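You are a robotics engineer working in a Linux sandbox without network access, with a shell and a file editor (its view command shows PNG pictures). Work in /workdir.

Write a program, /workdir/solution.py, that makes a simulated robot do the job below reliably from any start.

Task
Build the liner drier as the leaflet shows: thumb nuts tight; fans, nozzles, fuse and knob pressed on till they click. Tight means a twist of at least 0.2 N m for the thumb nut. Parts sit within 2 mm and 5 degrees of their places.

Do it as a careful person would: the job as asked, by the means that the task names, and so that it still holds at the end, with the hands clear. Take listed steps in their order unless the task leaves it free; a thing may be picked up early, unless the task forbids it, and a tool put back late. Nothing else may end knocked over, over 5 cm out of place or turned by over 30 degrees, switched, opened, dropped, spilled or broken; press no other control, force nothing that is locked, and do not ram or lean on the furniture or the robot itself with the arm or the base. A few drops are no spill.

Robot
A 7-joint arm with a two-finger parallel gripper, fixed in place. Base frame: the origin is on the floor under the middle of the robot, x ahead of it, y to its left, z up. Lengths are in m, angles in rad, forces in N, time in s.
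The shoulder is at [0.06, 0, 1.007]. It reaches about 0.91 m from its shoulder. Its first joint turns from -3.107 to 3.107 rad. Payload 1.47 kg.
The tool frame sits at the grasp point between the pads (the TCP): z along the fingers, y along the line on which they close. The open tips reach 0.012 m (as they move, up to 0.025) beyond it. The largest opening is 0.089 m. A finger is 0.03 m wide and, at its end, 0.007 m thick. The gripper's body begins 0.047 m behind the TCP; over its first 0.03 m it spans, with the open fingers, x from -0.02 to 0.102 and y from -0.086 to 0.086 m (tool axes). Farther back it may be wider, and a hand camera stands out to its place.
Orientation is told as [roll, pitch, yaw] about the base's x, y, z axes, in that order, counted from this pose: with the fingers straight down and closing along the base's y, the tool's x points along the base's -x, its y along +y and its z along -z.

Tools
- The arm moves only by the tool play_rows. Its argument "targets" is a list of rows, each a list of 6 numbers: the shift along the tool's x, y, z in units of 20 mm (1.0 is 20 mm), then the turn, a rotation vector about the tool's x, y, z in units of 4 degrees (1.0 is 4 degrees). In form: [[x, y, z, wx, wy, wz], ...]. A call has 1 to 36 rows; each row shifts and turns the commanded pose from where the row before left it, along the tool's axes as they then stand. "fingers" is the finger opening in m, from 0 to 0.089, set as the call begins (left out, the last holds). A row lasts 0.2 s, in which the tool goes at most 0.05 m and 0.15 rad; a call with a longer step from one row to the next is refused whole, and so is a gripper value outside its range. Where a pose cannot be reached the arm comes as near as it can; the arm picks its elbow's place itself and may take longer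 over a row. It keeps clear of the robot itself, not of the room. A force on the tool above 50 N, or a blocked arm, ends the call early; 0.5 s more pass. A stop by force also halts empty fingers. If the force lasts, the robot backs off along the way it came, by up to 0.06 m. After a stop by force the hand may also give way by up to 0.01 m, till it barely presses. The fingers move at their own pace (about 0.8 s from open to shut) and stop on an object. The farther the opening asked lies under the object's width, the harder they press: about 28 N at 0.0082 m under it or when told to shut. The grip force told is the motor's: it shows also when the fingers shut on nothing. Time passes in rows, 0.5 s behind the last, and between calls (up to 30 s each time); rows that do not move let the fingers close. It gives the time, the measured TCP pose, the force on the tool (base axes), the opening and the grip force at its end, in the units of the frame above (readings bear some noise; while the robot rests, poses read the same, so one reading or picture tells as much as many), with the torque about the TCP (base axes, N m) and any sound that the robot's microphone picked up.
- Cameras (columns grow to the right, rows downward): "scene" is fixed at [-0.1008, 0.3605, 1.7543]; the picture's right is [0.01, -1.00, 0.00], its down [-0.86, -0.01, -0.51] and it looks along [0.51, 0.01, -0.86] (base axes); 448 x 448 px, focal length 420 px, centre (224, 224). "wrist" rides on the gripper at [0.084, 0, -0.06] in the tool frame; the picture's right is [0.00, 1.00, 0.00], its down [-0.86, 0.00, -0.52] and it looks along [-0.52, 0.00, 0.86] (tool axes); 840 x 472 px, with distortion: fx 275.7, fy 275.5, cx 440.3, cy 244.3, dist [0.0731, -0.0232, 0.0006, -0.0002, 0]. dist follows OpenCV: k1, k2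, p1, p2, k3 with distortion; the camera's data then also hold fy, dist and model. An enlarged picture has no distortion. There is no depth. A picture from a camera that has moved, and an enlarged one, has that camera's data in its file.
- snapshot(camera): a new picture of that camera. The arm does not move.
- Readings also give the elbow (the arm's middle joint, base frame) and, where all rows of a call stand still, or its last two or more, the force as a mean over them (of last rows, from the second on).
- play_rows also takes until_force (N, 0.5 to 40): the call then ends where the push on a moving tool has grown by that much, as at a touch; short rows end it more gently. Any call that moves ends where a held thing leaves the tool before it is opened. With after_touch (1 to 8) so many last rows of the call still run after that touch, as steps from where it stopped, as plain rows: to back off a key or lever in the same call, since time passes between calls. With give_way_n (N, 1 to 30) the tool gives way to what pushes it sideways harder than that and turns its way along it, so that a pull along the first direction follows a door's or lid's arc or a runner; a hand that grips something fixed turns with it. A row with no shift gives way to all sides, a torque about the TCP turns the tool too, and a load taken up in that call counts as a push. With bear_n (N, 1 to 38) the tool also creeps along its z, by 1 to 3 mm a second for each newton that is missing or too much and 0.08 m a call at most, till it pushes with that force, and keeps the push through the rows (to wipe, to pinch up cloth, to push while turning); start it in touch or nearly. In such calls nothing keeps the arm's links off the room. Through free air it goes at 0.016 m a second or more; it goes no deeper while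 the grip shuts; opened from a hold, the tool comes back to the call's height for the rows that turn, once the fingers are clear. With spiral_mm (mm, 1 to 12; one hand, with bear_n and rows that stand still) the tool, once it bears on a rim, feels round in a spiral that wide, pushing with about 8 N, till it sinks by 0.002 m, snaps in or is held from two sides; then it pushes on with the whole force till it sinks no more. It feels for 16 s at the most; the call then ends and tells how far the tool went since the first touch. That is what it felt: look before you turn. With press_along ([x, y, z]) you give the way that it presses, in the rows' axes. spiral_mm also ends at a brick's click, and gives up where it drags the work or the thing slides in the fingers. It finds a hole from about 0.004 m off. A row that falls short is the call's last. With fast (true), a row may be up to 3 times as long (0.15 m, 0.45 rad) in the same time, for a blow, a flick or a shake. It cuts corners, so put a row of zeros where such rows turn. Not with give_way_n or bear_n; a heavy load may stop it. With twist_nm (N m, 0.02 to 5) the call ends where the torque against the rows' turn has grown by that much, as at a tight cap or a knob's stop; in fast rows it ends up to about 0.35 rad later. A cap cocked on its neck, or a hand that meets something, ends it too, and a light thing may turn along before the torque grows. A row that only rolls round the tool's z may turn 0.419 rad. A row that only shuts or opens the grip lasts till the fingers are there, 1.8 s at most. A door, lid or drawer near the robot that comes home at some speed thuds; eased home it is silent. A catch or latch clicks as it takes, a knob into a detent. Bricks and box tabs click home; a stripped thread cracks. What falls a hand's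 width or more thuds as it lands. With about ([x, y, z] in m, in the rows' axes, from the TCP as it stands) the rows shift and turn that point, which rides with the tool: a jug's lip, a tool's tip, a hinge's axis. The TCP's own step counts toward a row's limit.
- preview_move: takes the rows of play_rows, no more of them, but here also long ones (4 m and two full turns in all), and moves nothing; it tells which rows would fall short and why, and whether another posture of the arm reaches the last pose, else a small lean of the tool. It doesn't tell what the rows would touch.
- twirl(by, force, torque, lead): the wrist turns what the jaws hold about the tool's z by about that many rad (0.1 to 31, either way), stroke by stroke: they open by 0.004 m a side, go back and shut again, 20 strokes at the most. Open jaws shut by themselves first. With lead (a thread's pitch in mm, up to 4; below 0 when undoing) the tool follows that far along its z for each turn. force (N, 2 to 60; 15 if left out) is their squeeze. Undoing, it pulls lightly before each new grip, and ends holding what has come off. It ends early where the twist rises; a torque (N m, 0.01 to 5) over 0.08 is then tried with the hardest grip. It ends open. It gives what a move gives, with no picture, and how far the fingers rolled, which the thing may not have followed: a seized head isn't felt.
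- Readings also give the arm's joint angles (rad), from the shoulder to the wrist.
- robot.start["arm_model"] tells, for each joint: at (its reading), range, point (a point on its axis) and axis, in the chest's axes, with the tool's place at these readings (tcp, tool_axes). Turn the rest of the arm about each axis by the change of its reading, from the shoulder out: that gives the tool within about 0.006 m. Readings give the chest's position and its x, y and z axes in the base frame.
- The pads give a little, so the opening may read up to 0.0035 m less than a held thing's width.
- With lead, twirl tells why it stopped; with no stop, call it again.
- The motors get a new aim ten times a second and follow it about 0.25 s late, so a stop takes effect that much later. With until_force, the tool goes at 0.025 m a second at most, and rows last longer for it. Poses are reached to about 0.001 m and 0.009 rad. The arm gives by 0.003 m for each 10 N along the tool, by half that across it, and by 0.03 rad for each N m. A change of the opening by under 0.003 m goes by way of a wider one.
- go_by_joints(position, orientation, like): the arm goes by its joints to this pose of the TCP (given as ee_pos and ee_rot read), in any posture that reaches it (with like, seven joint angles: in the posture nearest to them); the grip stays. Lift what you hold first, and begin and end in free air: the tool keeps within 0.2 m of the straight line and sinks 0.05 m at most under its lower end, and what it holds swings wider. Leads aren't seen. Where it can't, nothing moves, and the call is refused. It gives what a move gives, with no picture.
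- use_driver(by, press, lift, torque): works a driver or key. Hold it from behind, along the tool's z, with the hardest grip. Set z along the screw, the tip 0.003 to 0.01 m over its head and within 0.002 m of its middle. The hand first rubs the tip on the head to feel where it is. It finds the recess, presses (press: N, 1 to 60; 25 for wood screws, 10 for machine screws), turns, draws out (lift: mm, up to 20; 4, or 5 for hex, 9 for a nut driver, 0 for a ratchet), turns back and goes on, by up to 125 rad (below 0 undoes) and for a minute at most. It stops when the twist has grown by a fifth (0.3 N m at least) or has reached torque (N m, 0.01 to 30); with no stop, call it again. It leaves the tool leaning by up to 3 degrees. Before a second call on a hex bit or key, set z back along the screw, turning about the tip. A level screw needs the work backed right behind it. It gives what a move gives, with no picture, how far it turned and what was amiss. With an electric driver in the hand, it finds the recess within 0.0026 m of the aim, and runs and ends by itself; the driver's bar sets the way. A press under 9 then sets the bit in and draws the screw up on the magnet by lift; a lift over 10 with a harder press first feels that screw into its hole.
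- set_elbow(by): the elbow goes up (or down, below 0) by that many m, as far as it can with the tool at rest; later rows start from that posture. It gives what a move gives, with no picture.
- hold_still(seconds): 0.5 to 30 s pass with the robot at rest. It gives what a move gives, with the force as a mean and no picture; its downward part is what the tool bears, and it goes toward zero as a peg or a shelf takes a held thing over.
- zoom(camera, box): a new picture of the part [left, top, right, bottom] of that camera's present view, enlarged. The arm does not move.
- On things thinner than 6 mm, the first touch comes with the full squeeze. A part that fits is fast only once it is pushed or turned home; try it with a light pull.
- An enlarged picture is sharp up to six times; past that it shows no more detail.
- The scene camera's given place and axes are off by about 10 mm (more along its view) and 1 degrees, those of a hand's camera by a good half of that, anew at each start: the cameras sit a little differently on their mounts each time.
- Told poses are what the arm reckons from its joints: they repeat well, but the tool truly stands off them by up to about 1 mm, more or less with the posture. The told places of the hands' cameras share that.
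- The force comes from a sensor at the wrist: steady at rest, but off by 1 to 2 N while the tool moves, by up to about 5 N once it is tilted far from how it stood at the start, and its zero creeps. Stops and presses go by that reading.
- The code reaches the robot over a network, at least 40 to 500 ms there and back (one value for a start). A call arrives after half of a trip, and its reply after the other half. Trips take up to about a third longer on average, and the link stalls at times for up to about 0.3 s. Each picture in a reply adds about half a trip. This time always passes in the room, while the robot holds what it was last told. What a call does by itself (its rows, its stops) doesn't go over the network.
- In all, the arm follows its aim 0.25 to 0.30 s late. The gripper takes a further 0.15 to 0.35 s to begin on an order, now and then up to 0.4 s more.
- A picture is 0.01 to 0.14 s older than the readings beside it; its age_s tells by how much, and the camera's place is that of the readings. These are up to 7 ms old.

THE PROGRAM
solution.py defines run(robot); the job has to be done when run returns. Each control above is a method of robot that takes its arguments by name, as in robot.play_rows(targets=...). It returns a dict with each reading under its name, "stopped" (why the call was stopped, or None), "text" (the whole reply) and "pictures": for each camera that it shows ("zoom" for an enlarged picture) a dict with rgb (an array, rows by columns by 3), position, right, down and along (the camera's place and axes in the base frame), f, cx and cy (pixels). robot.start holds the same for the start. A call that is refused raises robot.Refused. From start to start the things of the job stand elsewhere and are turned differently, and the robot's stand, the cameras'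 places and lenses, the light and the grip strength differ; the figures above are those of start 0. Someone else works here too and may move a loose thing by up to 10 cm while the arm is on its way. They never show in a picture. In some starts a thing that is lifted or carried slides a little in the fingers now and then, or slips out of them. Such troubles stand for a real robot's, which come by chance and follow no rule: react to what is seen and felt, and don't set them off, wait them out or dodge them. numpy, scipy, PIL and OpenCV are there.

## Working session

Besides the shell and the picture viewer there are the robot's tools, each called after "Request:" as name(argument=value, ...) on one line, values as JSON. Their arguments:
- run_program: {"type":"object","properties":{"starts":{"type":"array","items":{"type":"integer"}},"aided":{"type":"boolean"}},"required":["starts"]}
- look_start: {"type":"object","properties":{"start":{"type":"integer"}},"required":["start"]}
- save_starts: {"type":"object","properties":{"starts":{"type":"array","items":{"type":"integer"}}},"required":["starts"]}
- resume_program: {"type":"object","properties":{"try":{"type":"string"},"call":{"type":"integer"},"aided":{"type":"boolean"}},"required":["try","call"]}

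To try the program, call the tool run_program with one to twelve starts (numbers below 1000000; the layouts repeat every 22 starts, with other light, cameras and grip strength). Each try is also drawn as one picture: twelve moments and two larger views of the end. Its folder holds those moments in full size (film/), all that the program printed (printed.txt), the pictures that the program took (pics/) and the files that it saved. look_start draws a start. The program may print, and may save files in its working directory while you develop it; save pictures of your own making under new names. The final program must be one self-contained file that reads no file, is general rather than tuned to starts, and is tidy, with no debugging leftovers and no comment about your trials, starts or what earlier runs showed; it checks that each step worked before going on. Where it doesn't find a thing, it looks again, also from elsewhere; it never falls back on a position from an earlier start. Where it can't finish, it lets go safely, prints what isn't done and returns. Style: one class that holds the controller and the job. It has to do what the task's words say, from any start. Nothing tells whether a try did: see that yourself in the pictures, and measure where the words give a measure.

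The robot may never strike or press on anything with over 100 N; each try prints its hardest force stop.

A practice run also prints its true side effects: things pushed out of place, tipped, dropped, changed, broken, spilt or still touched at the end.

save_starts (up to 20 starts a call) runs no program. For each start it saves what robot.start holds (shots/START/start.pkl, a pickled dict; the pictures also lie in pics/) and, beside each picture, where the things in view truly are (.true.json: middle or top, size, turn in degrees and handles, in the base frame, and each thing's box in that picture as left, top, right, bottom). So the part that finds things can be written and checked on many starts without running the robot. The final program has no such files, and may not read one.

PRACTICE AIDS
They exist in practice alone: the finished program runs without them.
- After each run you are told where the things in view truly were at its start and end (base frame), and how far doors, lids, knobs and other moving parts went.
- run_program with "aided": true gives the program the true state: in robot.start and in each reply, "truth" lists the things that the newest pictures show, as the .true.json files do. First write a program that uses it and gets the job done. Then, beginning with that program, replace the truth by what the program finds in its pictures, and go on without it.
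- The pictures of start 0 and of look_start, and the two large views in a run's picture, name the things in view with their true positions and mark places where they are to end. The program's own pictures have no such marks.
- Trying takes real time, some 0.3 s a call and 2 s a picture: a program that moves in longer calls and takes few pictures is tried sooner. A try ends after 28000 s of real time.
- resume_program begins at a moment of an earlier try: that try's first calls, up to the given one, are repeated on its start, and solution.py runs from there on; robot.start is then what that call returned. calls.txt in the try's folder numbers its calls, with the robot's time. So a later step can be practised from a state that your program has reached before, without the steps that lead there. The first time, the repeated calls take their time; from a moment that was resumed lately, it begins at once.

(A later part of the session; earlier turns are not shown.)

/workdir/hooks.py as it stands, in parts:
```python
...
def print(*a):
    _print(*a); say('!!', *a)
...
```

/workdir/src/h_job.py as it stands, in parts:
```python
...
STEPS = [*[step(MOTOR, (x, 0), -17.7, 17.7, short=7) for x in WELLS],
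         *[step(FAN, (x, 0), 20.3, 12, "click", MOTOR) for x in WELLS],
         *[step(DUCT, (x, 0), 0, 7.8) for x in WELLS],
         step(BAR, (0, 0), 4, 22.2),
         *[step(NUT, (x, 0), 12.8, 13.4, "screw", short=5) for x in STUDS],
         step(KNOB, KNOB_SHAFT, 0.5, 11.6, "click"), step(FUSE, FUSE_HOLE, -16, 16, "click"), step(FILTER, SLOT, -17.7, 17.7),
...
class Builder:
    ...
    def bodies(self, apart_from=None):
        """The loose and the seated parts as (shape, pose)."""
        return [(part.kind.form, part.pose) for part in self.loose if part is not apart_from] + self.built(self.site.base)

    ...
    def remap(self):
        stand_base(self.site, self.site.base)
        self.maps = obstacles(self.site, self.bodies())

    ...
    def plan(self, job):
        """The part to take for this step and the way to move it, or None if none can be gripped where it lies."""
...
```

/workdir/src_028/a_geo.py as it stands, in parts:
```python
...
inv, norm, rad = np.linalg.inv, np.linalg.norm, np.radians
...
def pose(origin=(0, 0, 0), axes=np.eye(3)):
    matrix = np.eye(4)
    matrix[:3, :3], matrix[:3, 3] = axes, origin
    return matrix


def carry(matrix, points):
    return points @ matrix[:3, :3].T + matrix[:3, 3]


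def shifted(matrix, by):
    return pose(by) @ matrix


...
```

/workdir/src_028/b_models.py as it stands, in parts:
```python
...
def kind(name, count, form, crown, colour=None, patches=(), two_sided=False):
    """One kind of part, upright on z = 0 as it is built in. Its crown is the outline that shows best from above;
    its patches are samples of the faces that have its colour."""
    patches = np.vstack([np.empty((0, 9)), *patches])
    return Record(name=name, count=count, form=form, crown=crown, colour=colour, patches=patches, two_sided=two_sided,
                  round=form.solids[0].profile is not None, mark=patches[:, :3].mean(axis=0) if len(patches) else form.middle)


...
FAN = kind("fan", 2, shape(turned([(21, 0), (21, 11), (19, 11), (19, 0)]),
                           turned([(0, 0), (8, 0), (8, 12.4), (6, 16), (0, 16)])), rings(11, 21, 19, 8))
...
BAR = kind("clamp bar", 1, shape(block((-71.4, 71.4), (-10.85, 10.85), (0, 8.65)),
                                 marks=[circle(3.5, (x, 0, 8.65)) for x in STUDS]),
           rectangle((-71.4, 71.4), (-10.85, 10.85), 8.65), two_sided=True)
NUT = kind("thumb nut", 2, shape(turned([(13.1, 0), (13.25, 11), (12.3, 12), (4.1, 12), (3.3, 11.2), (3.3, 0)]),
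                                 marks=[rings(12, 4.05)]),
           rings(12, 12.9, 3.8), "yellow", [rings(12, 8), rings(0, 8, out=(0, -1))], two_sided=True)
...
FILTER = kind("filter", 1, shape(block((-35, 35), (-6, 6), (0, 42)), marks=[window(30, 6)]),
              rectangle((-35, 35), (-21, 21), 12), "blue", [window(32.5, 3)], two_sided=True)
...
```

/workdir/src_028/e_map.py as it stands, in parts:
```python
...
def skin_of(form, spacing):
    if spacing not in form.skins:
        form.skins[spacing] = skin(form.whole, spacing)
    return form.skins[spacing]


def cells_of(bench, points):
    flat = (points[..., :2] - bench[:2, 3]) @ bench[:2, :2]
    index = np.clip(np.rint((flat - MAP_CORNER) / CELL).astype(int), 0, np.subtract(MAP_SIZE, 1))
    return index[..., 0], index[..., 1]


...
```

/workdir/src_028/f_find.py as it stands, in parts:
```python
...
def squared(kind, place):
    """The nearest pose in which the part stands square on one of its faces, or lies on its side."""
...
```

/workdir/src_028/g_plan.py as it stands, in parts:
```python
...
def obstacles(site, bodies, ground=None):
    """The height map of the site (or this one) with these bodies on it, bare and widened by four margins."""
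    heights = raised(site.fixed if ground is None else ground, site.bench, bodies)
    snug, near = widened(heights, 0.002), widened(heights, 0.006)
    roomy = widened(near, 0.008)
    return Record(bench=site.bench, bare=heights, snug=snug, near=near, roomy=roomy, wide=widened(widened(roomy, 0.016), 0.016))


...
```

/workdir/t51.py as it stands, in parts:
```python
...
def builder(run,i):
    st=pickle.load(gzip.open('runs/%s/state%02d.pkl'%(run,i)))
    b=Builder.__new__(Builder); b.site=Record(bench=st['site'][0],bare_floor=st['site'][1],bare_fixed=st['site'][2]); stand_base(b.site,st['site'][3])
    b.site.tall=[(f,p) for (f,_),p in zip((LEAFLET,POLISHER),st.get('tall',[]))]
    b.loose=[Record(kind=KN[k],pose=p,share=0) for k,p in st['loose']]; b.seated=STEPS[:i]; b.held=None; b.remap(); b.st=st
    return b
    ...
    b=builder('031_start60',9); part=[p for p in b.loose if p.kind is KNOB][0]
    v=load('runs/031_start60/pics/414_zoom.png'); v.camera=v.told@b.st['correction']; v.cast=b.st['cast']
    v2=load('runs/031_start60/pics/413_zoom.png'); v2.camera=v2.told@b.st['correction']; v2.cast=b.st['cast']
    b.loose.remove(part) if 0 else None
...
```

```bash
cd /workdir && sed -i 's/414_zoom/434_zoom/; s/413_zoom/432_zoom/' t51.py && python3 t51.py
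```

```text
[namespace(kind=namespace(name='knob', count=1, form=namespace(solids=(namespace(profile=array([[0.    , 0.    ],
       [0.013 , 0.    ],
       [0.013 , 0.012 ],
       [0.0128, 0.012 ],
       [0.0128, 0.0153],
       [0.0112, 0.017 ],
       [0.    , 0.017 ]]), normals=array([[ 0.    , -1.    ],
       [ 1.    , -0.    ],
       [ 0.    ,  1.    ],
       [ 1.    , -0.    ],
       [ 0.7498,  0.6616],
       [ 0.    ,  1.    ],
       [-1.    , -0.    ]]), at=array([0., 0., 0.]), edges=array([[ 0.0118,  0.0055,  0.    , ...,  0.6417,  0.2971, -0.7071],
       [ 0.0108,  0.0073,  0.    , ...,  0.5857,  0.3962, -0.7071],
       [ 0.0095,  0.0089,  0.    , ...,  0.5146,  0.485 , -0.7071],
       ...,
       [-0.0035, -0.0107,  0.017 , ..., -0.1281, -0.3909,  0.9115],
       [-0.0014, -0.0112,  0.017 , ..., -0.0518, -0.408 ,  0.9115],
       [ 0.0007, -0.0112,  0.017 , ...,  0.0263, -0.4105,  0.9115]], shape=(187, 9)), low=array([-0.013, -0.013,  0.   ]), high=array([0.013, 0.013, 0.017])),), whole=[namespace(profile=array([[0.    , 0.    ],
       [0.013 , 0.    ],
       [0.013 , 0.012 ],
       [0.0128, 0.012 ],
       [0.0128, 0.0153],
       [0.0112, 0.017 ],
       [0.    , 0.017 ]]), normals=array([[ 0.    , -1.    ],
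       [ 1.    , -0.    ],
       [ 0.    ,  1.    ],
       [ 1.    , -0.    ],
       [ 0.7498,  0.6616],
       [ 0.    ,  1.    ],
       [-1.    , -0.    ]]), at=array([0., 0., 0.]), edges=array([[ 0.0118,  0.0055,  0.    , ...,  0.6417,  0.2971, -0.7071],
       [ 0.0108,  0.0073,  0.    , ...,  0.5857,  0.3962, -0.7071],
       [ 0.0095,  0.0089,  0.    , ...,  0.5146,  0.485 , -0.7071],
       ...,
       [-0.0035, -0.0107,  0.017 , ..., -0.1281, -0.3909,  0.9115],
       [-0.0014, -0.0112,  0.017 , ..., -0.0518, -0.408 ,  0.9115],
       [ 0.0007, -0.0112,  0.017 , ...,  0.0263, -0.4105,  0.9115]], shape=(187, 9)), low=array([-0.013, -0.013,  0.   ]), high=array([0.013, 0.013, 0.017]))], edges=array([[ 0.0118,  0.0055,  0.    , ...,  0.6417,  0.2971, -0.7071],
       [ 0.0108,  0.0073,  0.    , ...,  0.5857,  0.3962, -0.7071],
       [ 0.0095,  0.0089,  0.    , ...,  0.5146,  0.485 , -0.7071],
       ...,
       [-0.0011,  0.0029,  0.    , ..., -0.    ,  0.    , -1.    ],
       [-0.0021,  0.0023,  0.    , ..., -0.    ,  0.    , -1.    ],
       [-0.0028,  0.0013,  0.    , ..., -0.    ,  0.    , -1.    ]], shape=(203, 9)), low=array([-0.013, -0.013,  0.   ]), high=array([0.013, 0.013, 0.017]), middle=array([0.    , 0.    , 0.0085]), radius=np.float64(0.020254629100529095), skins={0.0014: array([[ 0.    ,  0.    ,  0.    ],
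       [ 0.    ,  0.    ,  0.    ],
       [ 0.    ,  0.    ,  0.    ],
       ...,
       [ 0.0013, -0.    ,  0.017 ],
       [ 0.    ,  0.    ,  0.017 ],
       [ 0.    ,  0.    ,  0.017 ]], shape=(1729, 3)), 0.004: array([[ 0.    ,  0.    ,  0.    ],
       [ 0.    ,  0.    ,  0.    ],
       [ 0.    ,  0.    ,  0.    ],
       [ 0.    ,  0.    ,  0.    ],
       [ 0.0033,  0.    ,  0.    ],
       [ 0.0016,  0.0028,  0.    ],
       [-0.0016,  0.0028,  0.    ],
       [-0.0033,  0.    ,  0.    ],
       [-0.0016, -0.0028,  0.    ],
       [ 0.0016, -0.0028,  0.    ],
       [ 0.0033, -0.    ,  0.    ],
       [ 0.0065,  0.    ,  0.    ],
       [ 0.0055,  0.0035,  0.    ],
       [ 0.0027,  0.0059,  0.    ],
       [-0.0009,  0.0064,  0.    ],
       [-0.0043,  0.0049,  0.    ],
       [-0.0062,  0.0018,  0.    ],
       [-0.0062, -0.0018,  0.    ],
       [-0.0043, -0.0049,  0.    ],
       [-0.0009, -0.0064,  0.    ],
       [ 0.0027, -0.0059,  0.    ],
       [ 0.0055, -0.0035,  0.    ],
       [ 0.0065, -0.    ,  0.    ],
       [ 0.0098,  0.    ,  0.    ],
       [ 0.009 ,  0.0037,  0.    ],
       [ 0.0069,  0.0069,  0.    ],
       [ 0.0037,  0.009 ,  0.    ],
       [ 0.    ,  0.0098,  0.    ],
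       [-0.0037,  0.009 ,  0.    ],
       [-0.0069,  0.0069,  0.    ],
       [-0.009 ,  0.0037,  0.    ],
       [-0.0098,  0.    ,  0.    ],
       [-0.009 , -0.0037,  0.    ],
       [-0.0069, -0.0069,  0.    ],
       [-0.0037, -0.009 ,  0.    ],
       [-0.    , -0.0098,  0.    ],
       [ 0.0037, -0.009 ,  0.    ],
       [ 0.0069, -0.0069,  0.    ],
       [ 0.009 , -0.0037,  0.    ],
       [ 0.0098, -0.    ,  0.    ],
       [ 0.013 ,  0.    ,  0.    ],
       [ 0.0124,  0.0038,  0.    ],
       [ 0.0107,  0.0073,  0.    ],
       [ 0.0081,  0.0102,  0.    ],
       [ 0.0047,  0.0121,  0.    ],
       [ 0.001 ,  0.013 ,  0.    ],
       [-0.0029,  0.0127,  0.    ],
       [-0.0065,  0.0113,  0.    ],
       [-0.0095,  0.0088,  0.    ],
       [-0.0117,  0.0056,  0.    ],
       [-0.0129,  0.0019,  0.    ],
       [-0.0129, -0.0019,  0.    ],
       [-0.0117, -0.0056,  0.    ],
       [-0.0095, -0.0088,  0.    ],
       [-0.0065, -0.0113,  0.    ],
       [-0.0029, -0.0127,  0.    ],
       [ 0.001 , -0.013 ,  0.    ],
       [ 0.0047, -0.0121,  0.    ],
       [ 0.0081, -0.0102,  0.    ],
       [ 0.0107, -0.0073,  0.    ],
       [ 0.0124, -0.0038,  0.    ],
       [ 0.013 , -0.    ,  0.    ],
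       [ 0.013 ,  0.    ,  0.    ],
       [ 0.0124,  0.0038,  0.    ],
       [ 0.0107,  0.0073,  0.    ],
       [ 0.0081,  0.0102,  0.    ],
       [ 0.0047,  0.0121,  0.    ],
       [ 0.001 ,  0.013 ,  0.    ],
       [-0.0029,  0.0127,  0.    ],
       [-0.0065,  0.0113,  0.    ],
       [-0.0095,  0.0088,  0.    ],
       [-0.0117,  0.0056,  0.    ],
       [-0.0129,  0.0019,  0.    ],
       [-0.0129, -0.0019,  0.    ],
       [-0.0117, -0.0056,  0.    ],
       [-0.0095, -0.0088,  0.    ],
       [-0.0065, -0.0113,  0.    ],
       [-0.0029, -0.0127,  0.    ],
       [ 0.001 , -0.013 ,  0.    ],
       [ 0.0047, -0.0121,  0.    ],
       [ 0.0081, -0.0102,  0.    ],
       [ 0.0107, -0.0073,  0.    ],
       [ 0.0124, -0.0038,  0.    ],
       [ 0.013 , -0.    ,  0.    ],
       [ 0.013 ,  0.    ,  0.004 ],
       [ 0.0124,  0.0038,  0.004 ],
       [ 0.0107,  0.0073,  0.004 ],
       [ 0.0081,  0.0102,  0.004 ],
       [ 0.0047,  0.0121,  0.004 ],
       [ 0.001 ,  0.013 ,  0.004 ],
       [-0.0029,  0.0127,  0.004 ],
       [-0.0065,  0.0113,  0.004 ],
       [-0.0095,  0.0088,  0.004 ],
       [-0.0117,  0.0056,  0.004 ],
       [-0.0129,  0.0019,  0.004 ],
       [-0.0129, -0.0019,  0.004 ],
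       [-0.0117, -0.0056,  0.004 ],
       [-0.0095, -0.0088,  0.004 ],
       [-0.0065, -0.0113,  0.004 ],
       [-0.0029, -0.0127,  0.004 ],
       [ 0.001 , -0.013 ,  0.004 ],
       [ 0.0047, -0.0121,  0.004 ],
       [ 0.0081, -0.0102,  0.004 ],
       [ 0.0107, -0.0073,  0.004 ],
       [ 0.0124, -0.0038,  0.004 ],
       [ 0.013 , -0.    ,  0.004 ],
       [ 0.013 ,  0.    ,  0.008 ],
       [ 0.0124,  0.0038,  0.008 ],
       [ 0.0107,  0.0073,  0.008 ],
       [ 0.0081,  0.0102,  0.008 ],
       [ 0.0047,  0.0121,  0.008 ],
       [ 0.001 ,  0.013 ,  0.008 ],
       [-0.0029,  0.0127,  0.008 ],
       [-0.0065,  0.0113,  0.008 ],
       [-0.0095,  0.0088,  0.008 ],
       [-0.0117,  0.0056,  0.008 ],
       [-0.0129,  0.0019,  0.008 ],
       [-0.0129, -0.0019,  0.008 ],
       [-0.0117, -0.0056,  0.008 ],
       [-0.0095, -0.0088,  0.008 ],
       [-0.0065, -0.0113,  0.008 ],
       [-0.0029, -0.0127,  0.008 ],
       [ 0.001 , -0.013 ,  0.008 ],
       [ 0.0047, -0.0121,  0.008 ],
       [ 0.0081, -0.0102,  0.008 ],
       [ 0.0107, -0.0073,  0.008 ],
       [ 0.0124, -0.0038,  0.008 ],
       [ 0.013 , -0.    ,  0.008 ],
       [ 0.013 ,  0.    ,  0.012 ],
       [ 0.0124,  0.0038,  0.012 ],
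       [ 0.0107,  0.0073,  0.012 ],
       [ 0.0081,  0.0102,  0.012 ],
       [ 0.0047,  0.0121,  0.012 ],
       [ 0.001 ,  0.013 ,  0.012 ],
       [-0.0029,  0.0127,  0.012 ],
       [-0.0065,  0.0113,  0.012 ],
       [-0.0095,  0.0088,  0.012 ],
       [-0.0117,  0.0056,  0.012 ],
       [-0.0129,  0.0019,  0.012 ],
       [-0.0129, -0.0019,  0.012 ],
       [-0.0117, -0.0056,  0.012 ],
       [-0.0095, -0.0088,  0.012 ],
       [-0.0065, -0.0113,  0.012 ],
       [-0.0029, -0.0127,  0.012 ],
       [ 0.001 , -0.013 ,  0.012 ],
       [ 0.0047, -0.0121,  0.012 ],
       [ 0.0081, -0.0102,  0.012 ],
       [ 0.0107, -0.0073,  0.012 ],
       [ 0.0124, -0.0038,  0.012 ],
       [ 0.013 , -0.    ,  0.012 ],
       [ 0.013 ,  0.    ,  0.012 ],
       [ 0.0124,  0.0038,  0.012 ],
       [ 0.0107,  0.0073,  0.012 ],
       [ 0.0081,  0.0102,  0.012 ],
       [ 0.0047,  0.0121,  0.012 ],
       [ 0.001 ,  0.013 ,  0.012 ],
       [-0.0029,  0.0127,  0.012 ],
       [-0.0065,  0.0113,  0.012 ],
       [-0.0095,  0.0088,  0.012 ],
       [-0.0117,  0.0056,  0.012 ],
       [-0.0129,  0.0019,  0.012 ],
       [-0.0129, -0.0019,  0.012 ],
       [-0.0117, -0.0056,  0.012 ],
       [-0.0095, -0.0088,  0.012 ],
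       [-0.0065, -0.0113,  0.012 ],
       [-0.0029, -0.0127,  0.012 ],
       [ 0.001 , -0.013 ,  0.012 ],
       [ 0.0047, -0.0121,  0.012 ],
       [ 0.0081, -0.0102,  0.012 ],
       [ 0.0107, -0.0073,  0.012 ],
       [ 0.0124, -0.0038,  0.012 ],
       [ 0.013 , -0.    ,  0.012 ],
       [ 0.0128,  0.    ,  0.012 ],
       [ 0.0122,  0.0038,  0.012 ],
       [ 0.0105,  0.0072,  0.012 ],
       [ 0.0079,  0.01  ,  0.012 ],
       [ 0.0047,  0.0119,  0.012 ],
       [ 0.001 ,  0.0127,  0.012 ],
       [-0.0028,  0.0124,  0.012 ],
       [-0.0064,  0.011 ,  0.012 ],
       [-0.0093,  0.0087,  0.012 ],
       [-0.0115,  0.0055,  0.012 ],
       [-0.0126,  0.0019,  0.012 ],
       [-0.0126, -0.0019,  0.012 ],
       [-0.0115, -0.0055,  0.012 ],
       [-0.0093, -0.0087,  0.012 ],
       [-0.0064, -0.011 ,  0.012 ],
       [-0.0028, -0.0124,  0.012 ],
       [ 0.001 , -0.0127,  0.012 ],
       [ 0.0047, -0.0119,  0.012 ],
       [ 0.0079, -0.01  ,  0.012 ],
       [ 0.0105, -0.0072,  0.012 ],
       [ 0.0122, -0.0038,  0.012 ],
       [ 0.0128, -0.    ,  0.012 ],
       [ 0.0128,  0.    ,  0.012 ],
       [ 0.0122,  0.0038,  0.012 ],
       [ 0.0105,  0.0072,  0.012 ],
       [ 0.0079,  0.01  ,  0.012 ],
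       [ 0.0047,  0.0119,  0.012 ],
       [ 0.001 ,  0.0127,  0.012 ],
       [-0.0028,  0.0124,  0.012 ],
       [-0.0064,  0.011 ,  0.012 ],
       [-0.0093,  0.0087,  0.012 ],
       [-0.0115,  0.0055,  0.012 ],
       [-0.0126,  0.0019,  0.012 ],
       [-0.0126, -0.0019,  0.012 ],
       [-0.0115, -0.0055,  0.012 ],
       [-0.0093, -0.0087,  0.012 ],
       [-0.0064, -0.011 ,  0.012 ],
       [-0.0028, -0.0124,  0.012 ],
       [ 0.001 , -0.0127,  0.012 ],
       [ 0.0047, -0.0119,  0.012 ],
       [ 0.0079, -0.01  ,  0.012 ],
       [ 0.0105, -0.0072,  0.012 ],
       [ 0.0122, -0.0038,  0.012 ],
       [ 0.0128, -0.    ,  0.012 ],
       [ 0.0128,  0.    ,  0.0153],
       [ 0.0122,  0.0038,  0.0153],
       [ 0.0105,  0.0072,  0.0153],
       [ 0.0079,  0.01  ,  0.0153],
       [ 0.0047,  0.0119,  0.0153],
       [ 0.001 ,  0.0127,  0.0153],
       [-0.0028,  0.0124,  0.0153],
       [-0.0064,  0.011 ,  0.0153],
       [-0.0093,  0.0087,  0.0153],
       [-0.0115,  0.0055,  0.0153],
       [-0.0126,  0.0019,  0.0153],
       [-0.0126, -0.0019,  0.0153],
       [-0.0115, -0.0055,  0.0153],
       [-0.0093, -0.0087,  0.0153],
       [-0.0064, -0.011 ,  0.0153],
       [-0.0028, -0.0124,  0.0153],
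       [ 0.001 , -0.0127,  0.0153],
       [ 0.0047, -0.0119,  0.0153],
       [ 0.0079, -0.01  ,  0.0153],
       [ 0.0105, -0.0072,  0.0153],
       [ 0.0122, -0.0038,  0.0153],
       [ 0.0128, -0.    ,  0.0153],
       [ 0.0128,  0.    ,  0.0153],
       [ 0.0122,  0.0038,  0.0153],
       [ 0.0105,  0.0072,  0.0153],
       [ 0.0079,  0.01  ,  0.0153],
       [ 0.0047,  0.0119,  0.0153],
       [ 0.001 ,  0.0127,  0.0153],
       [-0.0028,  0.0124,  0.0153],
       [-0.0064,  0.011 ,  0.0153],
       [-0.0093,  0.0087,  0.0153],
       [-0.0115,  0.0055,  0.0153],
       [-0.0126,  0.0019,  0.0153],
       [-0.0126, -0.0019,  0.0153],
       [-0.0115, -0.0055,  0.0153],
       [-0.0093, -0.0087,  0.0153],
       [-0.0064, -0.011 ,  0.0153],
       [-0.0028, -0.0124,  0.0153],
       [ 0.001 , -0.0127,  0.0153],
       [ 0.0047, -0.0119,  0.0153],
       [ 0.0079, -0.01  ,  0.0153],
       [ 0.0105, -0.0072,  0.0153],
       [ 0.0122, -0.0038,  0.0153],
       [ 0.0128, -0.    ,  0.0153],
       [ 0.0112,  0.    ,  0.017 ],
       [ 0.0106,  0.0038,  0.017 ],
       [ 0.0086,  0.0072,  0.017 ],
       [ 0.0056,  0.0097,  0.017 ],
       [ 0.002 ,  0.0111,  0.017 ],
       [-0.002 ,  0.0111,  0.017 ],
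       [-0.0056,  0.0097,  0.017 ],
       [-0.0086,  0.0072,  0.017 ],
       [-0.0106,  0.0038,  0.017 ],
       [-0.0112,  0.    ,  0.017 ],
       [-0.0106, -0.0038,  0.017 ],
       [-0.0086, -0.0072,  0.017 ],
       [-0.0056, -0.0097,  0.017 ],
       [-0.002 , -0.0111,  0.017 ],
       [ 0.002 , -0.0111,  0.017 ],
       [ 0.0056, -0.0097,  0.017 ],
       [ 0.0086, -0.0072,  0.017 ],
       [ 0.0106, -0.0038,  0.017 ],
       [ 0.0112, -0.    ,  0.017 ],
       [ 0.0112,  0.    ,  0.017 ],
       [ 0.0106,  0.0038,  0.017 ],
       [ 0.0086,  0.0072,  0.017 ],
       [ 0.0056,  0.0097,  0.017 ],
       [ 0.002 ,  0.0111,  0.017 ],
       [-0.002 ,  0.0111,  0.017 ],
       [-0.0056,  0.0097,  0.017 ],
       [-0.0086,  0.0072,  0.017 ],
       [-0.0106,  0.0038,  0.017 ],
       [-0.0112,  0.    ,  0.017 ],
       [-0.0106, -0.0038,  0.017 ],
       [-0.0086, -0.0072,  0.017 ],
       [-0.0056, -0.0097,  0.017 ],
       [-0.002 , -0.0111,  0.017 ],
       [ 0.002 , -0.0111,  0.017 ],
       [ 0.0056, -0.0097,  0.017 ],
       [ 0.0086, -0.0072,  0.017 ],
       [ 0.0106, -0.0038,  0.017 ],
       [ 0.0112, -0.    ,  0.017 ],
       [ 0.0075,  0.    ,  0.017 ],
       [ 0.0065,  0.0037,  0.017 ],
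       [ 0.0038,  0.0065,  0.017 ],
       [ 0.    ,  0.0075,  0.017 ],
       [-0.0037,  0.0065,  0.017 ],
       [-0.0065,  0.0038,  0.017 ],
       [-0.0075,  0.    ,  0.017 ],
       [-0.0065, -0.0037,  0.017 ],
       [-0.0038, -0.0065,  0.017 ],
       [-0.    , -0.0075,  0.017 ],
       [ 0.0037, -0.0065,  0.017 ],
       [ 0.0065, -0.0038,  0.017 ],
       [ 0.0075, -0.    ,  0.017 ],
       [ 0.0037,  0.    ,  0.017 ],
       [ 0.0019,  0.0032,  0.017 ],
       [-0.0019,  0.0032,  0.017 ],
       [-0.0037,  0.    ,  0.017 ],
       [-0.0019, -0.0032,  0.017 ],
       [ 0.0019, -0.0032,  0.017 ],
       [ 0.0037, -0.    ,  0.017 ],
       [ 0.    ,  0.    ,  0.017 ],
       [ 0.    ,  0.    ,  0.017 ]]), 0.008: array([[ 0.    ,  0.    ,  0.    ],
       [ 0.    ,  0.    ,  0.    ],
       [ 0.    ,  0.    ,  0.    ],
       [ 0.    ,  0.    ,  0.    ],
       [ 0.0065,  0.    ,  0.    ],
       [ 0.0033,  0.0056,  0.    ],
       [-0.0032,  0.0056,  0.    ],
       [-0.0065,  0.    ,  0.    ],
       [-0.0033, -0.0056,  0.    ],
       [ 0.0032, -0.0056,  0.    ],
       [ 0.0065, -0.    ,  0.    ],
       [ 0.013 ,  0.    ,  0.    ],
       [ 0.0109,  0.007 ,  0.    ],
       [ 0.0054,  0.0118,  0.    ],
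       [-0.0019,  0.0129,  0.    ],
       [-0.0085,  0.0098,  0.    ],
       [-0.0125,  0.0037,  0.    ],
       [-0.0125, -0.0037,  0.    ],
       [-0.0085, -0.0098,  0.    ],
       [-0.0019, -0.0129,  0.    ],
       [ 0.0054, -0.0118,  0.    ],
       [ 0.0109, -0.007 ,  0.    ],
       [ 0.013 , -0.    ,  0.    ],
       [ 0.013 ,  0.    ,  0.    ],
       [ 0.0109,  0.007 ,  0.    ],
       [ 0.0054,  0.0118,  0.    ],
       [-0.0019,  0.0129,  0.    ],
       [-0.0085,  0.0098,  0.    ],
       [-0.0125,  0.0037,  0.    ],
       [-0.0125, -0.0037,  0.    ],
       [-0.0085, -0.0098,  0.    ],
       [-0.0019, -0.0129,  0.    ],
       [ 0.0054, -0.0118,  0.    ],
       [ 0.0109, -0.007 ,  0.    ],
       [ 0.013 , -0.    ,  0.    ],
       [ 0.013 ,  0.    ,  0.006 ],
       [ 0.0109,  0.007 ,  0.006 ],
       [ 0.0054,  0.0118,  0.006 ],
       [-0.0019,  0.0129,  0.006 ],
       [-0.0085,  0.0098,  0.006 ],
       [-0.0125,  0.0037,  0.006 ],
       [-0.0125, -0.0037,  0.006 ],
       [-0.0085, -0.0098,  0.006 ],
       [-0.0019, -0.0129,  0.006 ],
       [ 0.0054, -0.0118,  0.006 ],
       [ 0.0109, -0.007 ,  0.006 ],
       [ 0.013 , -0.    ,  0.006 ],
       [ 0.013 ,  0.    ,  0.012 ],
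       [ 0.0109,  0.007 ,  0.012 ],
       [ 0.0054,  0.0118,  0.012 ],
       [-0.0019,  0.0129,  0.012 ],
       [-0.0085,  0.0098,  0.012 ],
       [-0.0125,  0.0037,  0.012 ],
       [-0.0125, -0.0037,  0.012 ],
       [-0.0085, -0.0098,  0.012 ],
       [-0.0019, -0.0129,  0.012 ],
       [ 0.0054, -0.0118,  0.012 ],
       [ 0.0109, -0.007 ,  0.012 ],
       [ 0.013 , -0.    ,  0.012 ],
       [ 0.013 ,  0.    ,  0.012 ],
       [ 0.0109,  0.007 ,  0.012 ],
       [ 0.0054,  0.0118,  0.012 ],
       [-0.0019,  0.0129,  0.012 ],
       [-0.0085,  0.0098,  0.012 ],
       [-0.0125,  0.0037,  0.012 ],
       [-0.0125, -0.0037,  0.012 ],
       [-0.0085, -0.0098,  0.012 ],
       [-0.0019, -0.0129,  0.012 ],
       [ 0.0054, -0.0118,  0.012 ],
       [ 0.0109, -0.007 ,  0.012 ],
       [ 0.013 , -0.    ,  0.012 ],
       [ 0.0128,  0.    ,  0.012 ],
       [ 0.0107,  0.0069,  0.012 ],
       [ 0.0053,  0.0116,  0.012 ],
       [-0.0018,  0.0126,  0.012 ],
       [-0.0083,  0.0096,  0.012 ],
       [-0.0122,  0.0036,  0.012 ],
       [-0.0122, -0.0036,  0.012 ],
       [-0.0083, -0.0096,  0.012 ],
       [-0.0018, -0.0126,  0.012 ],
       [ 0.0053, -0.0116,  0.012 ],
       [ 0.0107, -0.0069,  0.012 ],
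       [ 0.0128, -0.    ,  0.012 ],
       [ 0.0128,  0.    ,  0.012 ],
       [ 0.0107,  0.0069,  0.012 ],
       [ 0.0053,  0.0116,  0.012 ],
       [-0.0018,  0.0126,  0.012 ],
       [-0.0083,  0.0096,  0.012 ],
       [-0.0122,  0.0036,  0.012 ],
       [-0.0122, -0.0036,  0.012 ],
       [-0.0083, -0.0096,  0.012 ],
       [-0.0018, -0.0126,  0.012 ],
       [ 0.0053, -0.0116,  0.012 ],
       [ 0.0107, -0.0069,  0.012 ],
       [ 0.0128, -0.    ,  0.012 ],
       [ 0.0128,  0.    ,  0.0153],
       [ 0.0107,  0.0069,  0.0153],
       [ 0.0053,  0.0116,  0.0153],
       [-0.0018,  0.0126,  0.0153],
       [-0.0083,  0.0096,  0.0153],
       [-0.0122,  0.0036,  0.0153],
       [-0.0122, -0.0036,  0.0153],
       [-0.0083, -0.0096,  0.0153],
       [-0.0018, -0.0126,  0.0153],
       [ 0.0053, -0.0116,  0.0153],
       [ 0.0107, -0.0069,  0.0153],
       [ 0.0128, -0.    ,  0.0153],
       [ 0.0128,  0.    ,  0.0153],
       [ 0.0107,  0.0069,  0.0153],
       [ 0.0053,  0.0116,  0.0153],
       [-0.0018,  0.0126,  0.0153],
       [-0.0083,  0.0096,  0.0153],
       [-0.0122,  0.0036,  0.0153],
       [-0.0122, -0.0036,  0.0153],
       [-0.0083, -0.0096,  0.0153],
       [-0.0018, -0.0126,  0.0153],
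       [ 0.0053, -0.0116,  0.0153],
       [ 0.0107, -0.0069,  0.0153],
       [ 0.0128, -0.    ,  0.0153],
       [ 0.0112,  0.    ,  0.017 ],
       [ 0.0086,  0.0072,  0.017 ],
       [ 0.002 ,  0.0111,  0.017 ],
       [-0.0056,  0.0097,  0.017 ],
       [-0.0106,  0.0038,  0.017 ],
       [-0.0106, -0.0038,  0.017 ],
       [-0.0056, -0.0097,  0.017 ],
       [ 0.002 , -0.0111,  0.017 ],
       [ 0.0086, -0.0072,  0.017 ],
       [ 0.0112, -0.    ,  0.017 ],
       [ 0.0112,  0.    ,  0.017 ],
       [ 0.0086,  0.0072,  0.017 ],
       [ 0.002 ,  0.0111,  0.017 ],
       [-0.0056,  0.0097,  0.017 ],
       [-0.0106,  0.0038,  0.017 ],
       [-0.0106, -0.0038,  0.017 ],
       [-0.0056, -0.0097,  0.017 ],
       [ 0.002 , -0.0111,  0.017 ],
       [ 0.0086, -0.0072,  0.017 ],
       [ 0.0112, -0.    ,  0.017 ],
       [ 0.0056,  0.    ,  0.017 ],
       [ 0.0017,  0.0053,  0.017 ],
       [-0.0046,  0.0033,  0.017 ],
       [-0.0046, -0.0033,  0.017 ],
       [ 0.0017, -0.0053,  0.017 ],
       [ 0.0056, -0.    ,  0.017 ],
       [ 0.    ,  0.    ,  0.017 ],
       [ 0.    ,  0.    ,  0.017 ]])}), crown=array([[ 0.0125, -0.0008,  0.016 ,  0.0663,  0.9978, -0.    ,  0.    ,  0.    ,  1.    ],
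       [ 0.0124,  0.0013,  0.016 , -0.1033,  0.9947,  0.    ,  0.    ,  0.    ,  1.    ],
       [ 0.012 ,  0.0034,  0.016 , -0.2699,  0.9629,  0.    ,  0.    ,  0.    ,  1.    ],
       [ 0.0113,  0.0054,  0.016 , -0.4287,  0.9034,  0.    ,  0.    ,  0.    ,  1.    ],
       [ 0.0102,  0.0072,  0.016 , -0.5752,  0.818 ,  0.    ,  0.    ,  0.    ,  1.    ],
       [ 0.0089,  0.0088,  0.016 , -0.7052,  0.709 ,  0.    ,  0.    ,  0.    ,  1.    ],
       [ 0.0072,  0.0102,  0.016 , -0.8149,  0.5796,  0.    ,  0.    ,  0.    ,  1.    ],
       [ 0.0054,  0.0113,  0.016 , -0.9011,  0.4336,  0.    ,  0.    ,  0.    ,  1.    ],
       [ 0.0034,  0.012 ,  0.016 , -0.9614,  0.275 ,  0.    ,  0.    ,  0.    ,  1.    ],
       [ 0.0014,  0.0124,  0.016 , -0.9941,  0.1086,  0.    ,  0.    ,  0.    ,  1.    ],
       [-0.0008,  0.0125,  0.016 , -0.9981, -0.061 ,  0.    ,  0.    ,  0.    ,  1.    ],
       [-0.0029,  0.0122,  0.016 , -0.9735, -0.2288,  0.    ,  0.    ,  0.    ,  1.    ],
       [-0.0049,  0.0115,  0.016 , -0.9208, -0.39  ,  0.    ,  0.    ,  0.    ,  1.    ],
       [-0.0068,  0.0105,  0.016 , -0.8417, -0.54  ,  0.    ,  0.    ,  0.    ,  1.    ],
       [-0.0084,  0.0092,  0.016 , -0.7383, -0.6745,  0.    ,  0.    ,  0.    ,  1.    ],
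       [-0.0099,  0.0077,  0.016 , -0.6137, -0.7895,  0.    ,  0.    ,  0.    ,  1.    ],
       [-0.011 ,  0.0059,  0.016 , -0.4714, -0.8819,  0.    ,  0.    ,  0.    ,  1.    ],
       [-0.0119,  0.0039,  0.016 , -0.3156, -0.9489,  0.    ,  0.    ,  0.    ,  1.    ],
       [-0.0124,  0.0019,  0.016 , -0.1507, -0.9886,  0.    ,  0.    ,  0.    ,  1.    ],
       [-0.0125, -0.0002,  0.016 ,  0.0185, -0.9998,  0.    ,  0.    ,  0.    ,  1.    ],
       [-0.0123, -0.0023,  0.016 ,  0.1872, -0.9823,  0.    ,  0.    ,  0.    ,  1.    ],
       [-0.0117, -0.0044,  0.016 ,  0.3506, -0.9365,  0.    ,  0.    ,  0.    ,  1.    ],
       [-0.0108, -0.0063,  0.016 ,  0.5038, -0.8638,  0.    ,  0.    ,  0.    ,  1.    ],
       [-0.0096, -0.008 ,  0.016 ,  0.6425, -0.7663,  0.    ,  0.    ,  0.    ,  1.    ],
       [-0.0081, -0.0095,  0.016 ,  0.7628, -0.6466,  0.    ,  0.    ,  0.    ,  1.    ],
       [-0.0064, -0.0108,  0.016 ,  0.8611, -0.5084,  0.    ,  0.    ,  0.    ,  1.    ],
       [-0.0044, -0.0117,  0.016 ,  0.9346, -0.3556,  0.    ,  0.    ,  0.    ,  1.    ],
       [-0.0024, -0.0123,  0.016 ,  0.9813, -0.1925,  0.    ,  0.    ,  0.    ,  1.    ],
       [-0.0003, -0.0125,  0.016 ,  0.9997, -0.0239,  0.    ,  0.    ,  0.    ,  1.    ],
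       [ 0.0018, -0.0124,  0.016 ,  0.9894,  0.1454, -0.    ,  0.    ,  0.    ,  1.    ],
       [ 0.0039, -0.0119,  0.016 ,  0.9506,  0.3105, -0.    ,  0.    ,  0.    ,  1.    ],
       [ 0.0058, -0.0111,  0.016 ,  0.8844,  0.4667, -0.    ,  0.    ,  0.    ,  1.    ],
       [ 0.0076, -0.0099,  0.016 ,  0.7928,  0.6094, -0.    ,  0.    ,  0.    ,  1.    ],
       [ 0.0092, -0.0085,  0.016 ,  0.6784,  0.7347, -0.    ,  0.    ,  0.    ,  1.    ],
       [ 0.0105, -0.0068,  0.016 ,  0.5445,  0.8387, -0.    ,  0.    ,  0.    ,  1.    ],
       [ 0.0115, -0.0049,  0.016 ,  0.3949,  0.9187, -0.    ,  0.    ,  0.    ,  1.    ],
       [ 0.0122, -0.0029,  0.016 ,  0.234 ,  0.9722, -0.    ,  0.    ,  0.    ,  1.    ]]), colour='yellow', patches=array([[ 0.0005,  0.0008,  0.017 , -0.8415,  0.5403,  0.    ,  0.    ,  0.    ,  1.    ],
       [ 0.0002,  0.001 ,  0.017 , -0.9842,  0.1772,  0.    ,  0.    ,  0.    ,  1.    ],
       [-0.0002,  0.001 ,  0.017 , -0.9771, -0.213 ,  0.    ,  0.    ,  0.    ,  1.    ],
       [-0.0006,  0.0008,  0.017 , -0.8212, -0.5707,  0.    ,  0.    ,  0.    ,  1.    ],
       [-0.0008,  0.0005,  0.017 , -0.5403, -0.8415,  0.    ,  0.    ,  0.    ,  1.    ],
       [-0.001 ,  0.0002,  0.017 , -0.1772, -0.9842,  0.    ,  0.    ,  0.    ,  1.    ],
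       [-0.001 , -0.0002,  0.017 ,  0.213 , -0.9771,  0.    ,  0.    ,  0.    ,  1.    ],
       [-0.0008, -0.0006,  0.017 ,  0.5707, -0.8212,  0.    ,  0.    ,  0.    ,  1.    ],
       [-0.0005, -0.0008,  0.017 ,  0.8415, -0.5403,  0.    ,  0.    ,  0.    ,  1.    ],
       [-0.0002, -0.001 ,  0.017 ,  0.9842, -0.1772,  0.    ,  0.    ,  0.    ,  1.    ],
       [ 0.0002, -0.001 ,  0.017 ,  0.9771,  0.213 , -0.    ,  0.    ,  0.    ,  1.    ],
       [ 0.0006, -0.0008,  0.017 ,  0.8212,  0.5707, -0.    ,  0.    ,  0.    ,  1.    ],
       [ 0.0008, -0.0005,  0.017 ,  0.5403,  0.8415, -0.    ,  0.    ,  0.    ,  1.    ],
       [ 0.001 , -0.0002,  0.017 ,  0.1772,  0.9842, -0.    ,  0.    ,  0.    ,  1.    ],
       [ 0.001 ,  0.0002,  0.017 , -0.213 ,  0.9771,  0.    ,  0.    ,  0.    ,  1.    ],
       [ 0.0008,  0.0006,  0.017 , -0.5707,  0.8212,  0.    ,  0.    ,  0.    ,  1.    ],
       [-0.0008,  0.0018,  0.017 , -0.9093, -0.4161,  0.    ,  0.    ,  0.    ,  1.    ],
       [-0.0015,  0.0014,  0.017 , -0.6808, -0.7324,  0.    ,  0.    ,  0.    ,  1.    ],
       [-0.0019,  0.0007,  0.017 , -0.3487, -0.9372,  0.    ,  0.    ,  0.    ,  1.    ],
       [-0.002 , -0.0001,  0.017 ,  0.0365, -0.9993,  0.    ,  0.    ,  0.    ,  1.    ],
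       [-0.0018, -0.0008,  0.017 ,  0.4161, -0.9093,  0.    ,  0.    ,  0.    ,  1.    ],
       [-0.0014, -0.0015,  0.017 ,  0.7324, -0.6808,  0.    ,  0.    ,  0.    ,  1.    ],
       [-0.0007, -0.0019,  0.017 ,  0.9372, -0.3487,  0.    ,  0.    ,  0.    ,  1.    ],
       [ 0.0001, -0.002 ,  0.017 ,  0.9993,  0.0365, -0.    ,  0.    ,  0.    ,  1.    ],
       [ 0.0008, -0.0018,  0.017 ,  0.9093,  0.4161, -0.    ,  0.    ,  0.    ,  1.    ],
       [ 0.0015, -0.0014,  0.017 ,  0.6808,  0.7324, -0.    ,  0.    ,  0.    ,  1.    ],
       [ 0.0019, -0.0007,  0.017 ,  0.3487,  0.9372, -0.    ,  0.    ,  0.    ,  1.    ],
       [ 0.002 ,  0.0001,  0.017 , -0.0365,  0.9993,  0.    ,  0.    ,  0.    ,  1.    ],
       [ 0.0018,  0.0008,  0.017 , -0.4161,  0.9093,  0.    ,  0.    ,  0.    ,  1.    ],
       [ 0.0014,  0.0015,  0.017 , -0.7324,  0.6808,  0.    ,  0.    ,  0.    ,  1.    ],
       [ 0.0007,  0.0019,  0.017 , -0.9372,  0.3487,  0.    ,  0.    ,  0.    ,  1.    ],
       [-0.0001,  0.002 ,  0.017 , -0.9993, -0.0365,  0.    ,  0.    ,  0.    ,  1.    ],
       [-0.003 ,  0.0004,  0.017 , -0.1411, -0.99  ,  0.    ,  0.    ,  0.    ,  1.    ],
       [-0.0029, -0.0007,  0.017 ,  0.2485, -0.9686,  0.    ,  0.    ,  0.    ,  1.    ],
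       [-0.0024, -0.0018,  0.017 ,  0.6002, -0.7998,  0.    ,  0.    ,  0.    ,  1.    ],
       [-0.0015, -0.0026,  0.017 ,  0.8606, -0.5092,  0.    ,  0.    ,  0.    ,  1.    ],
       [-0.0004, -0.003 ,  0.017 ,  0.99  , -0.1411,  0.    ,  0.    ,  0.    ,  1.    ],
       [ 0.0007, -0.0029,  0.017 ,  0.9686,  0.2485, -0.    ,  0.    ,  0.    ,  1.    ],
       [ 0.0018, -0.0024,  0.017 ,  0.7998,  0.6002, -0.    ,  0.    ,  0.    ,  1.    ],
       [ 0.0026, -0.0015,  0.017 ,  0.5092,  0.8606, -0.    ,  0.    ,  0.    ,  1.    ],
       [ 0.003 , -0.0004,  0.017 ,  0.1411,  0.99  , -0.    ,  0.    ,  0.    ,  1.    ],
       [ 0.0029,  0.0007,  0.017 , -0.2485,  0.9686,  0.    ,  0.    ,  0.    ,  1.    ],
       [ 0.0024,  0.0018,  0.017 , -0.6002,  0.7998,  0.    ,  0.    ,  0.    ,  1.    ],
       [ 0.0015,  0.0026,  0.017 , -0.8606,  0.5092,  0.    ,  0.    ,  0.    ,  1.    ],
       [ 0.0004,  0.003 ,  0.017 , -0.99  ,  0.1411,  0.    ,  0.    ,  0.    ,  1.    ],
       [-0.0007,  0.0029,  0.017 , -0.9686, -0.2485,  0.    ,  0.    ,  0.    ,  1.    ],
       [-0.0018,  0.0024,  0.017 , -0.7998, -0.6002,  0.    ,  0.    ,  0.    ,  1.    ],
       [-0.0026,  0.0015,  0.017 , -0.5092, -0.8606,  0.    ,  0.    ,  0.    ,  1.    ]]), two_sided=False, round=True, mark=array([ 0.   , -0.   ,  0.017])), pose=array([[ 0.0126,  0.0703, -0.9974,  0.6471],
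       [ 0.1742,  0.9821,  0.0714,  0.1983],
       [ 0.9846, -0.1746,  0.0001,  0.753 ],
       [ 0.    ,  0.    ,  0.    ,  1.    ]]), share=np.float64(0.5540986426797202))]
[[-0.1105 -0.6451 -0.7561  0.1659]
 [ 0.1323  0.7445 -0.6544 -0.0129]
 [ 0.985  -0.1723  0.0031 -0.033 ]
 [ 0.      0.      0.      1.    ]]
None 3.6614267826080322
140692 [0 0 0 0 0 0 0 0] [26  0  0  0  0  0]
```

```bash
cd /workdir && cat > t52.py <<'EOF'
# offline recovery test: random landing places round and on the base
from t51 import *
RUNS=['028_start55','028_start58','028_start59','028_start54','028_start60','028_start45','028_start47','028_start49','026_start48','026_start50','026_start53','026_start56']
def case(seed):
    rng=np.random.default_rng(seed)
    run=RUNS[rng.integers(len(RUNS))]; i=int(rng.integers(16)); b=builder(run,i); job=STEPS[i]; kind=job.kind
    parts=[p for p in b.loose if p.kind is kind]
    if not parts: return None
    part=parts[0]; others=parts[1:]
    maps=obstacles(b.site,b.bodies(part)); pts=skin_of(kind.form,.003)
    for _ in range(2000):
        at=np.r_[rng.uniform(-.21,.21),rng.uniform(-.145,.145),0]
        A=Rotation.random(random_state=rng).as_matrix()
        P=squared(kind,pose(carry(b.site.base,at),A))
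        if kind in (NUT,FAN,BAR,FILTER) and rng.random()<.8 and not (abs(P[2,1 if kind is FILTER else 2])>.9): continue
        cloud=carry(P,pts); under=maps.bare[cells_of(b.site.bench,cloud)]
        if under.max()-under.min()>.002 or under.min()<.735 or under.max()>.79: continue
        part.pose=shifted(P,Z*(under.max()-cloud[:,2].min())); break
    else: return None
    b.loose=[p for p in b.loose if not any(p is q for q in others)]
    for q in others: b.loose.append(Record(kind=Record(**vars(q.kind)),pose=q.pose))
    b.remap(); return b,job,part,run,i
def where(b,part):
    L=inv(b.site.base)@part.pose
    return '%s up%s'%((carry(L,part.kind.form.middle)*1000).round().astype(int).tolist(),L[:3,2].round(1).tolist())
def trial(seed):
    c=case(seed)
    if not c: return
    b,job,part,run,i=c; t=time.time(); w=where(b,part); out='LOOP'
    for n in range(5):
        if b.plan(job): out='ok'; break
        s=best_shove(b.site,obstacles(b.site,b.bodies(part)),part.kind,part.pose)
        if not s: out='STUCK'; break
        part.pose=best_shove.last.end; b.remap()
    print(seed,out,n,run[4:],i,job.kind.name,w,where(b,part) if n else '','%.0fs'%(time.time()-t),flush=True)
_sh=shoves
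def shoves(*a):
    global ALL; ALL=list(_sh(*a)); return ALL
_bs=best_shove
def best_shove(*a):
    r=_bs(*a)
    if r:
        d=(r.end-r.start)[:3,3]
        best_shove.last=r.shove if hasattr(r,'shove') else min((s for s in ALL if s.way is r.way or np.allclose(s.way,r.way)),key=lambda s:min(abs(norm(d[:2])-s.length-k) for k in (.006,.014))+.1*norm((s.contact-r.start[:3,3])[:2]))
    return r
import t51,dev; dev.shoves=shoves; 
if __name__=='__main__':
    for seed in (eval(sys.argv[1])): trial(seed)
EOF
(OMP_NUM_THREADS=1 timeout 560 python3 t52.py "range(0,200,2)" > v/rec0.txt 2>&1 &) ; OMP_NUM_THREADS=1 timeout 560 python3 t52.py "range(1,200,2)" > v/rec1.txt 2>&1; sleep 5; cat v/rec0.txt v/rec1.txt | awk '{print $2,$3}' | sort | uniq -c; grep -hv " ok 0" v/rec0.txt v/rec1.txt | cut -c1-170 | head -60
```

```text
      4 LOOP 4
      1 STUCK 1
    193 ok 0
      1 ok 1
      1 ok 3
54 LOOP 4 start54 3 fan [-88, 103, -24] up[1.0, -0.3, 0.0] [-73, 103, -24] up[1.0, -0.3, 0.0] 22s
98 LOOP 4 start60 15 nozzle [-119, 120, -22] up[-0.9, 0.2, -0.3] [-104, 116, -22] up[-0.9, 0.2, -0.3] 15s
178 ok 1 start47 12 heater barrel [117, -113, -18] up[1.0, -0.2, -0.0] [18, -121, -18] up[1.0, -0.2, -0.0] 5s
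33 STUCK 1 start53 7 thumb nut [90, 102, -39] up[0.0, -0.0, 1.0] [76, 96, -39] up[0.0, -0.0, 1.0] 9s
69 ok 3 start55 9 knob [3, 106, -32] up[-1.0, 0.1, 0.0] [-160, 93, -32] up[-1.0, 0.1, 0.0] 17s
81 LOOP 4 start55 6 clamp bar [199, -96, -35] up[1.0, 0.1, -0.0] [64, -89, -34] up[0.0, -1.0, -0.0] 30s
133 LOOP 4 start47 15 nozzle [98, 122, -22] up[1.0, 0.1, -0.3] [-12, 112, -22] up[1.0, 0.1, -0.3] 16s
```

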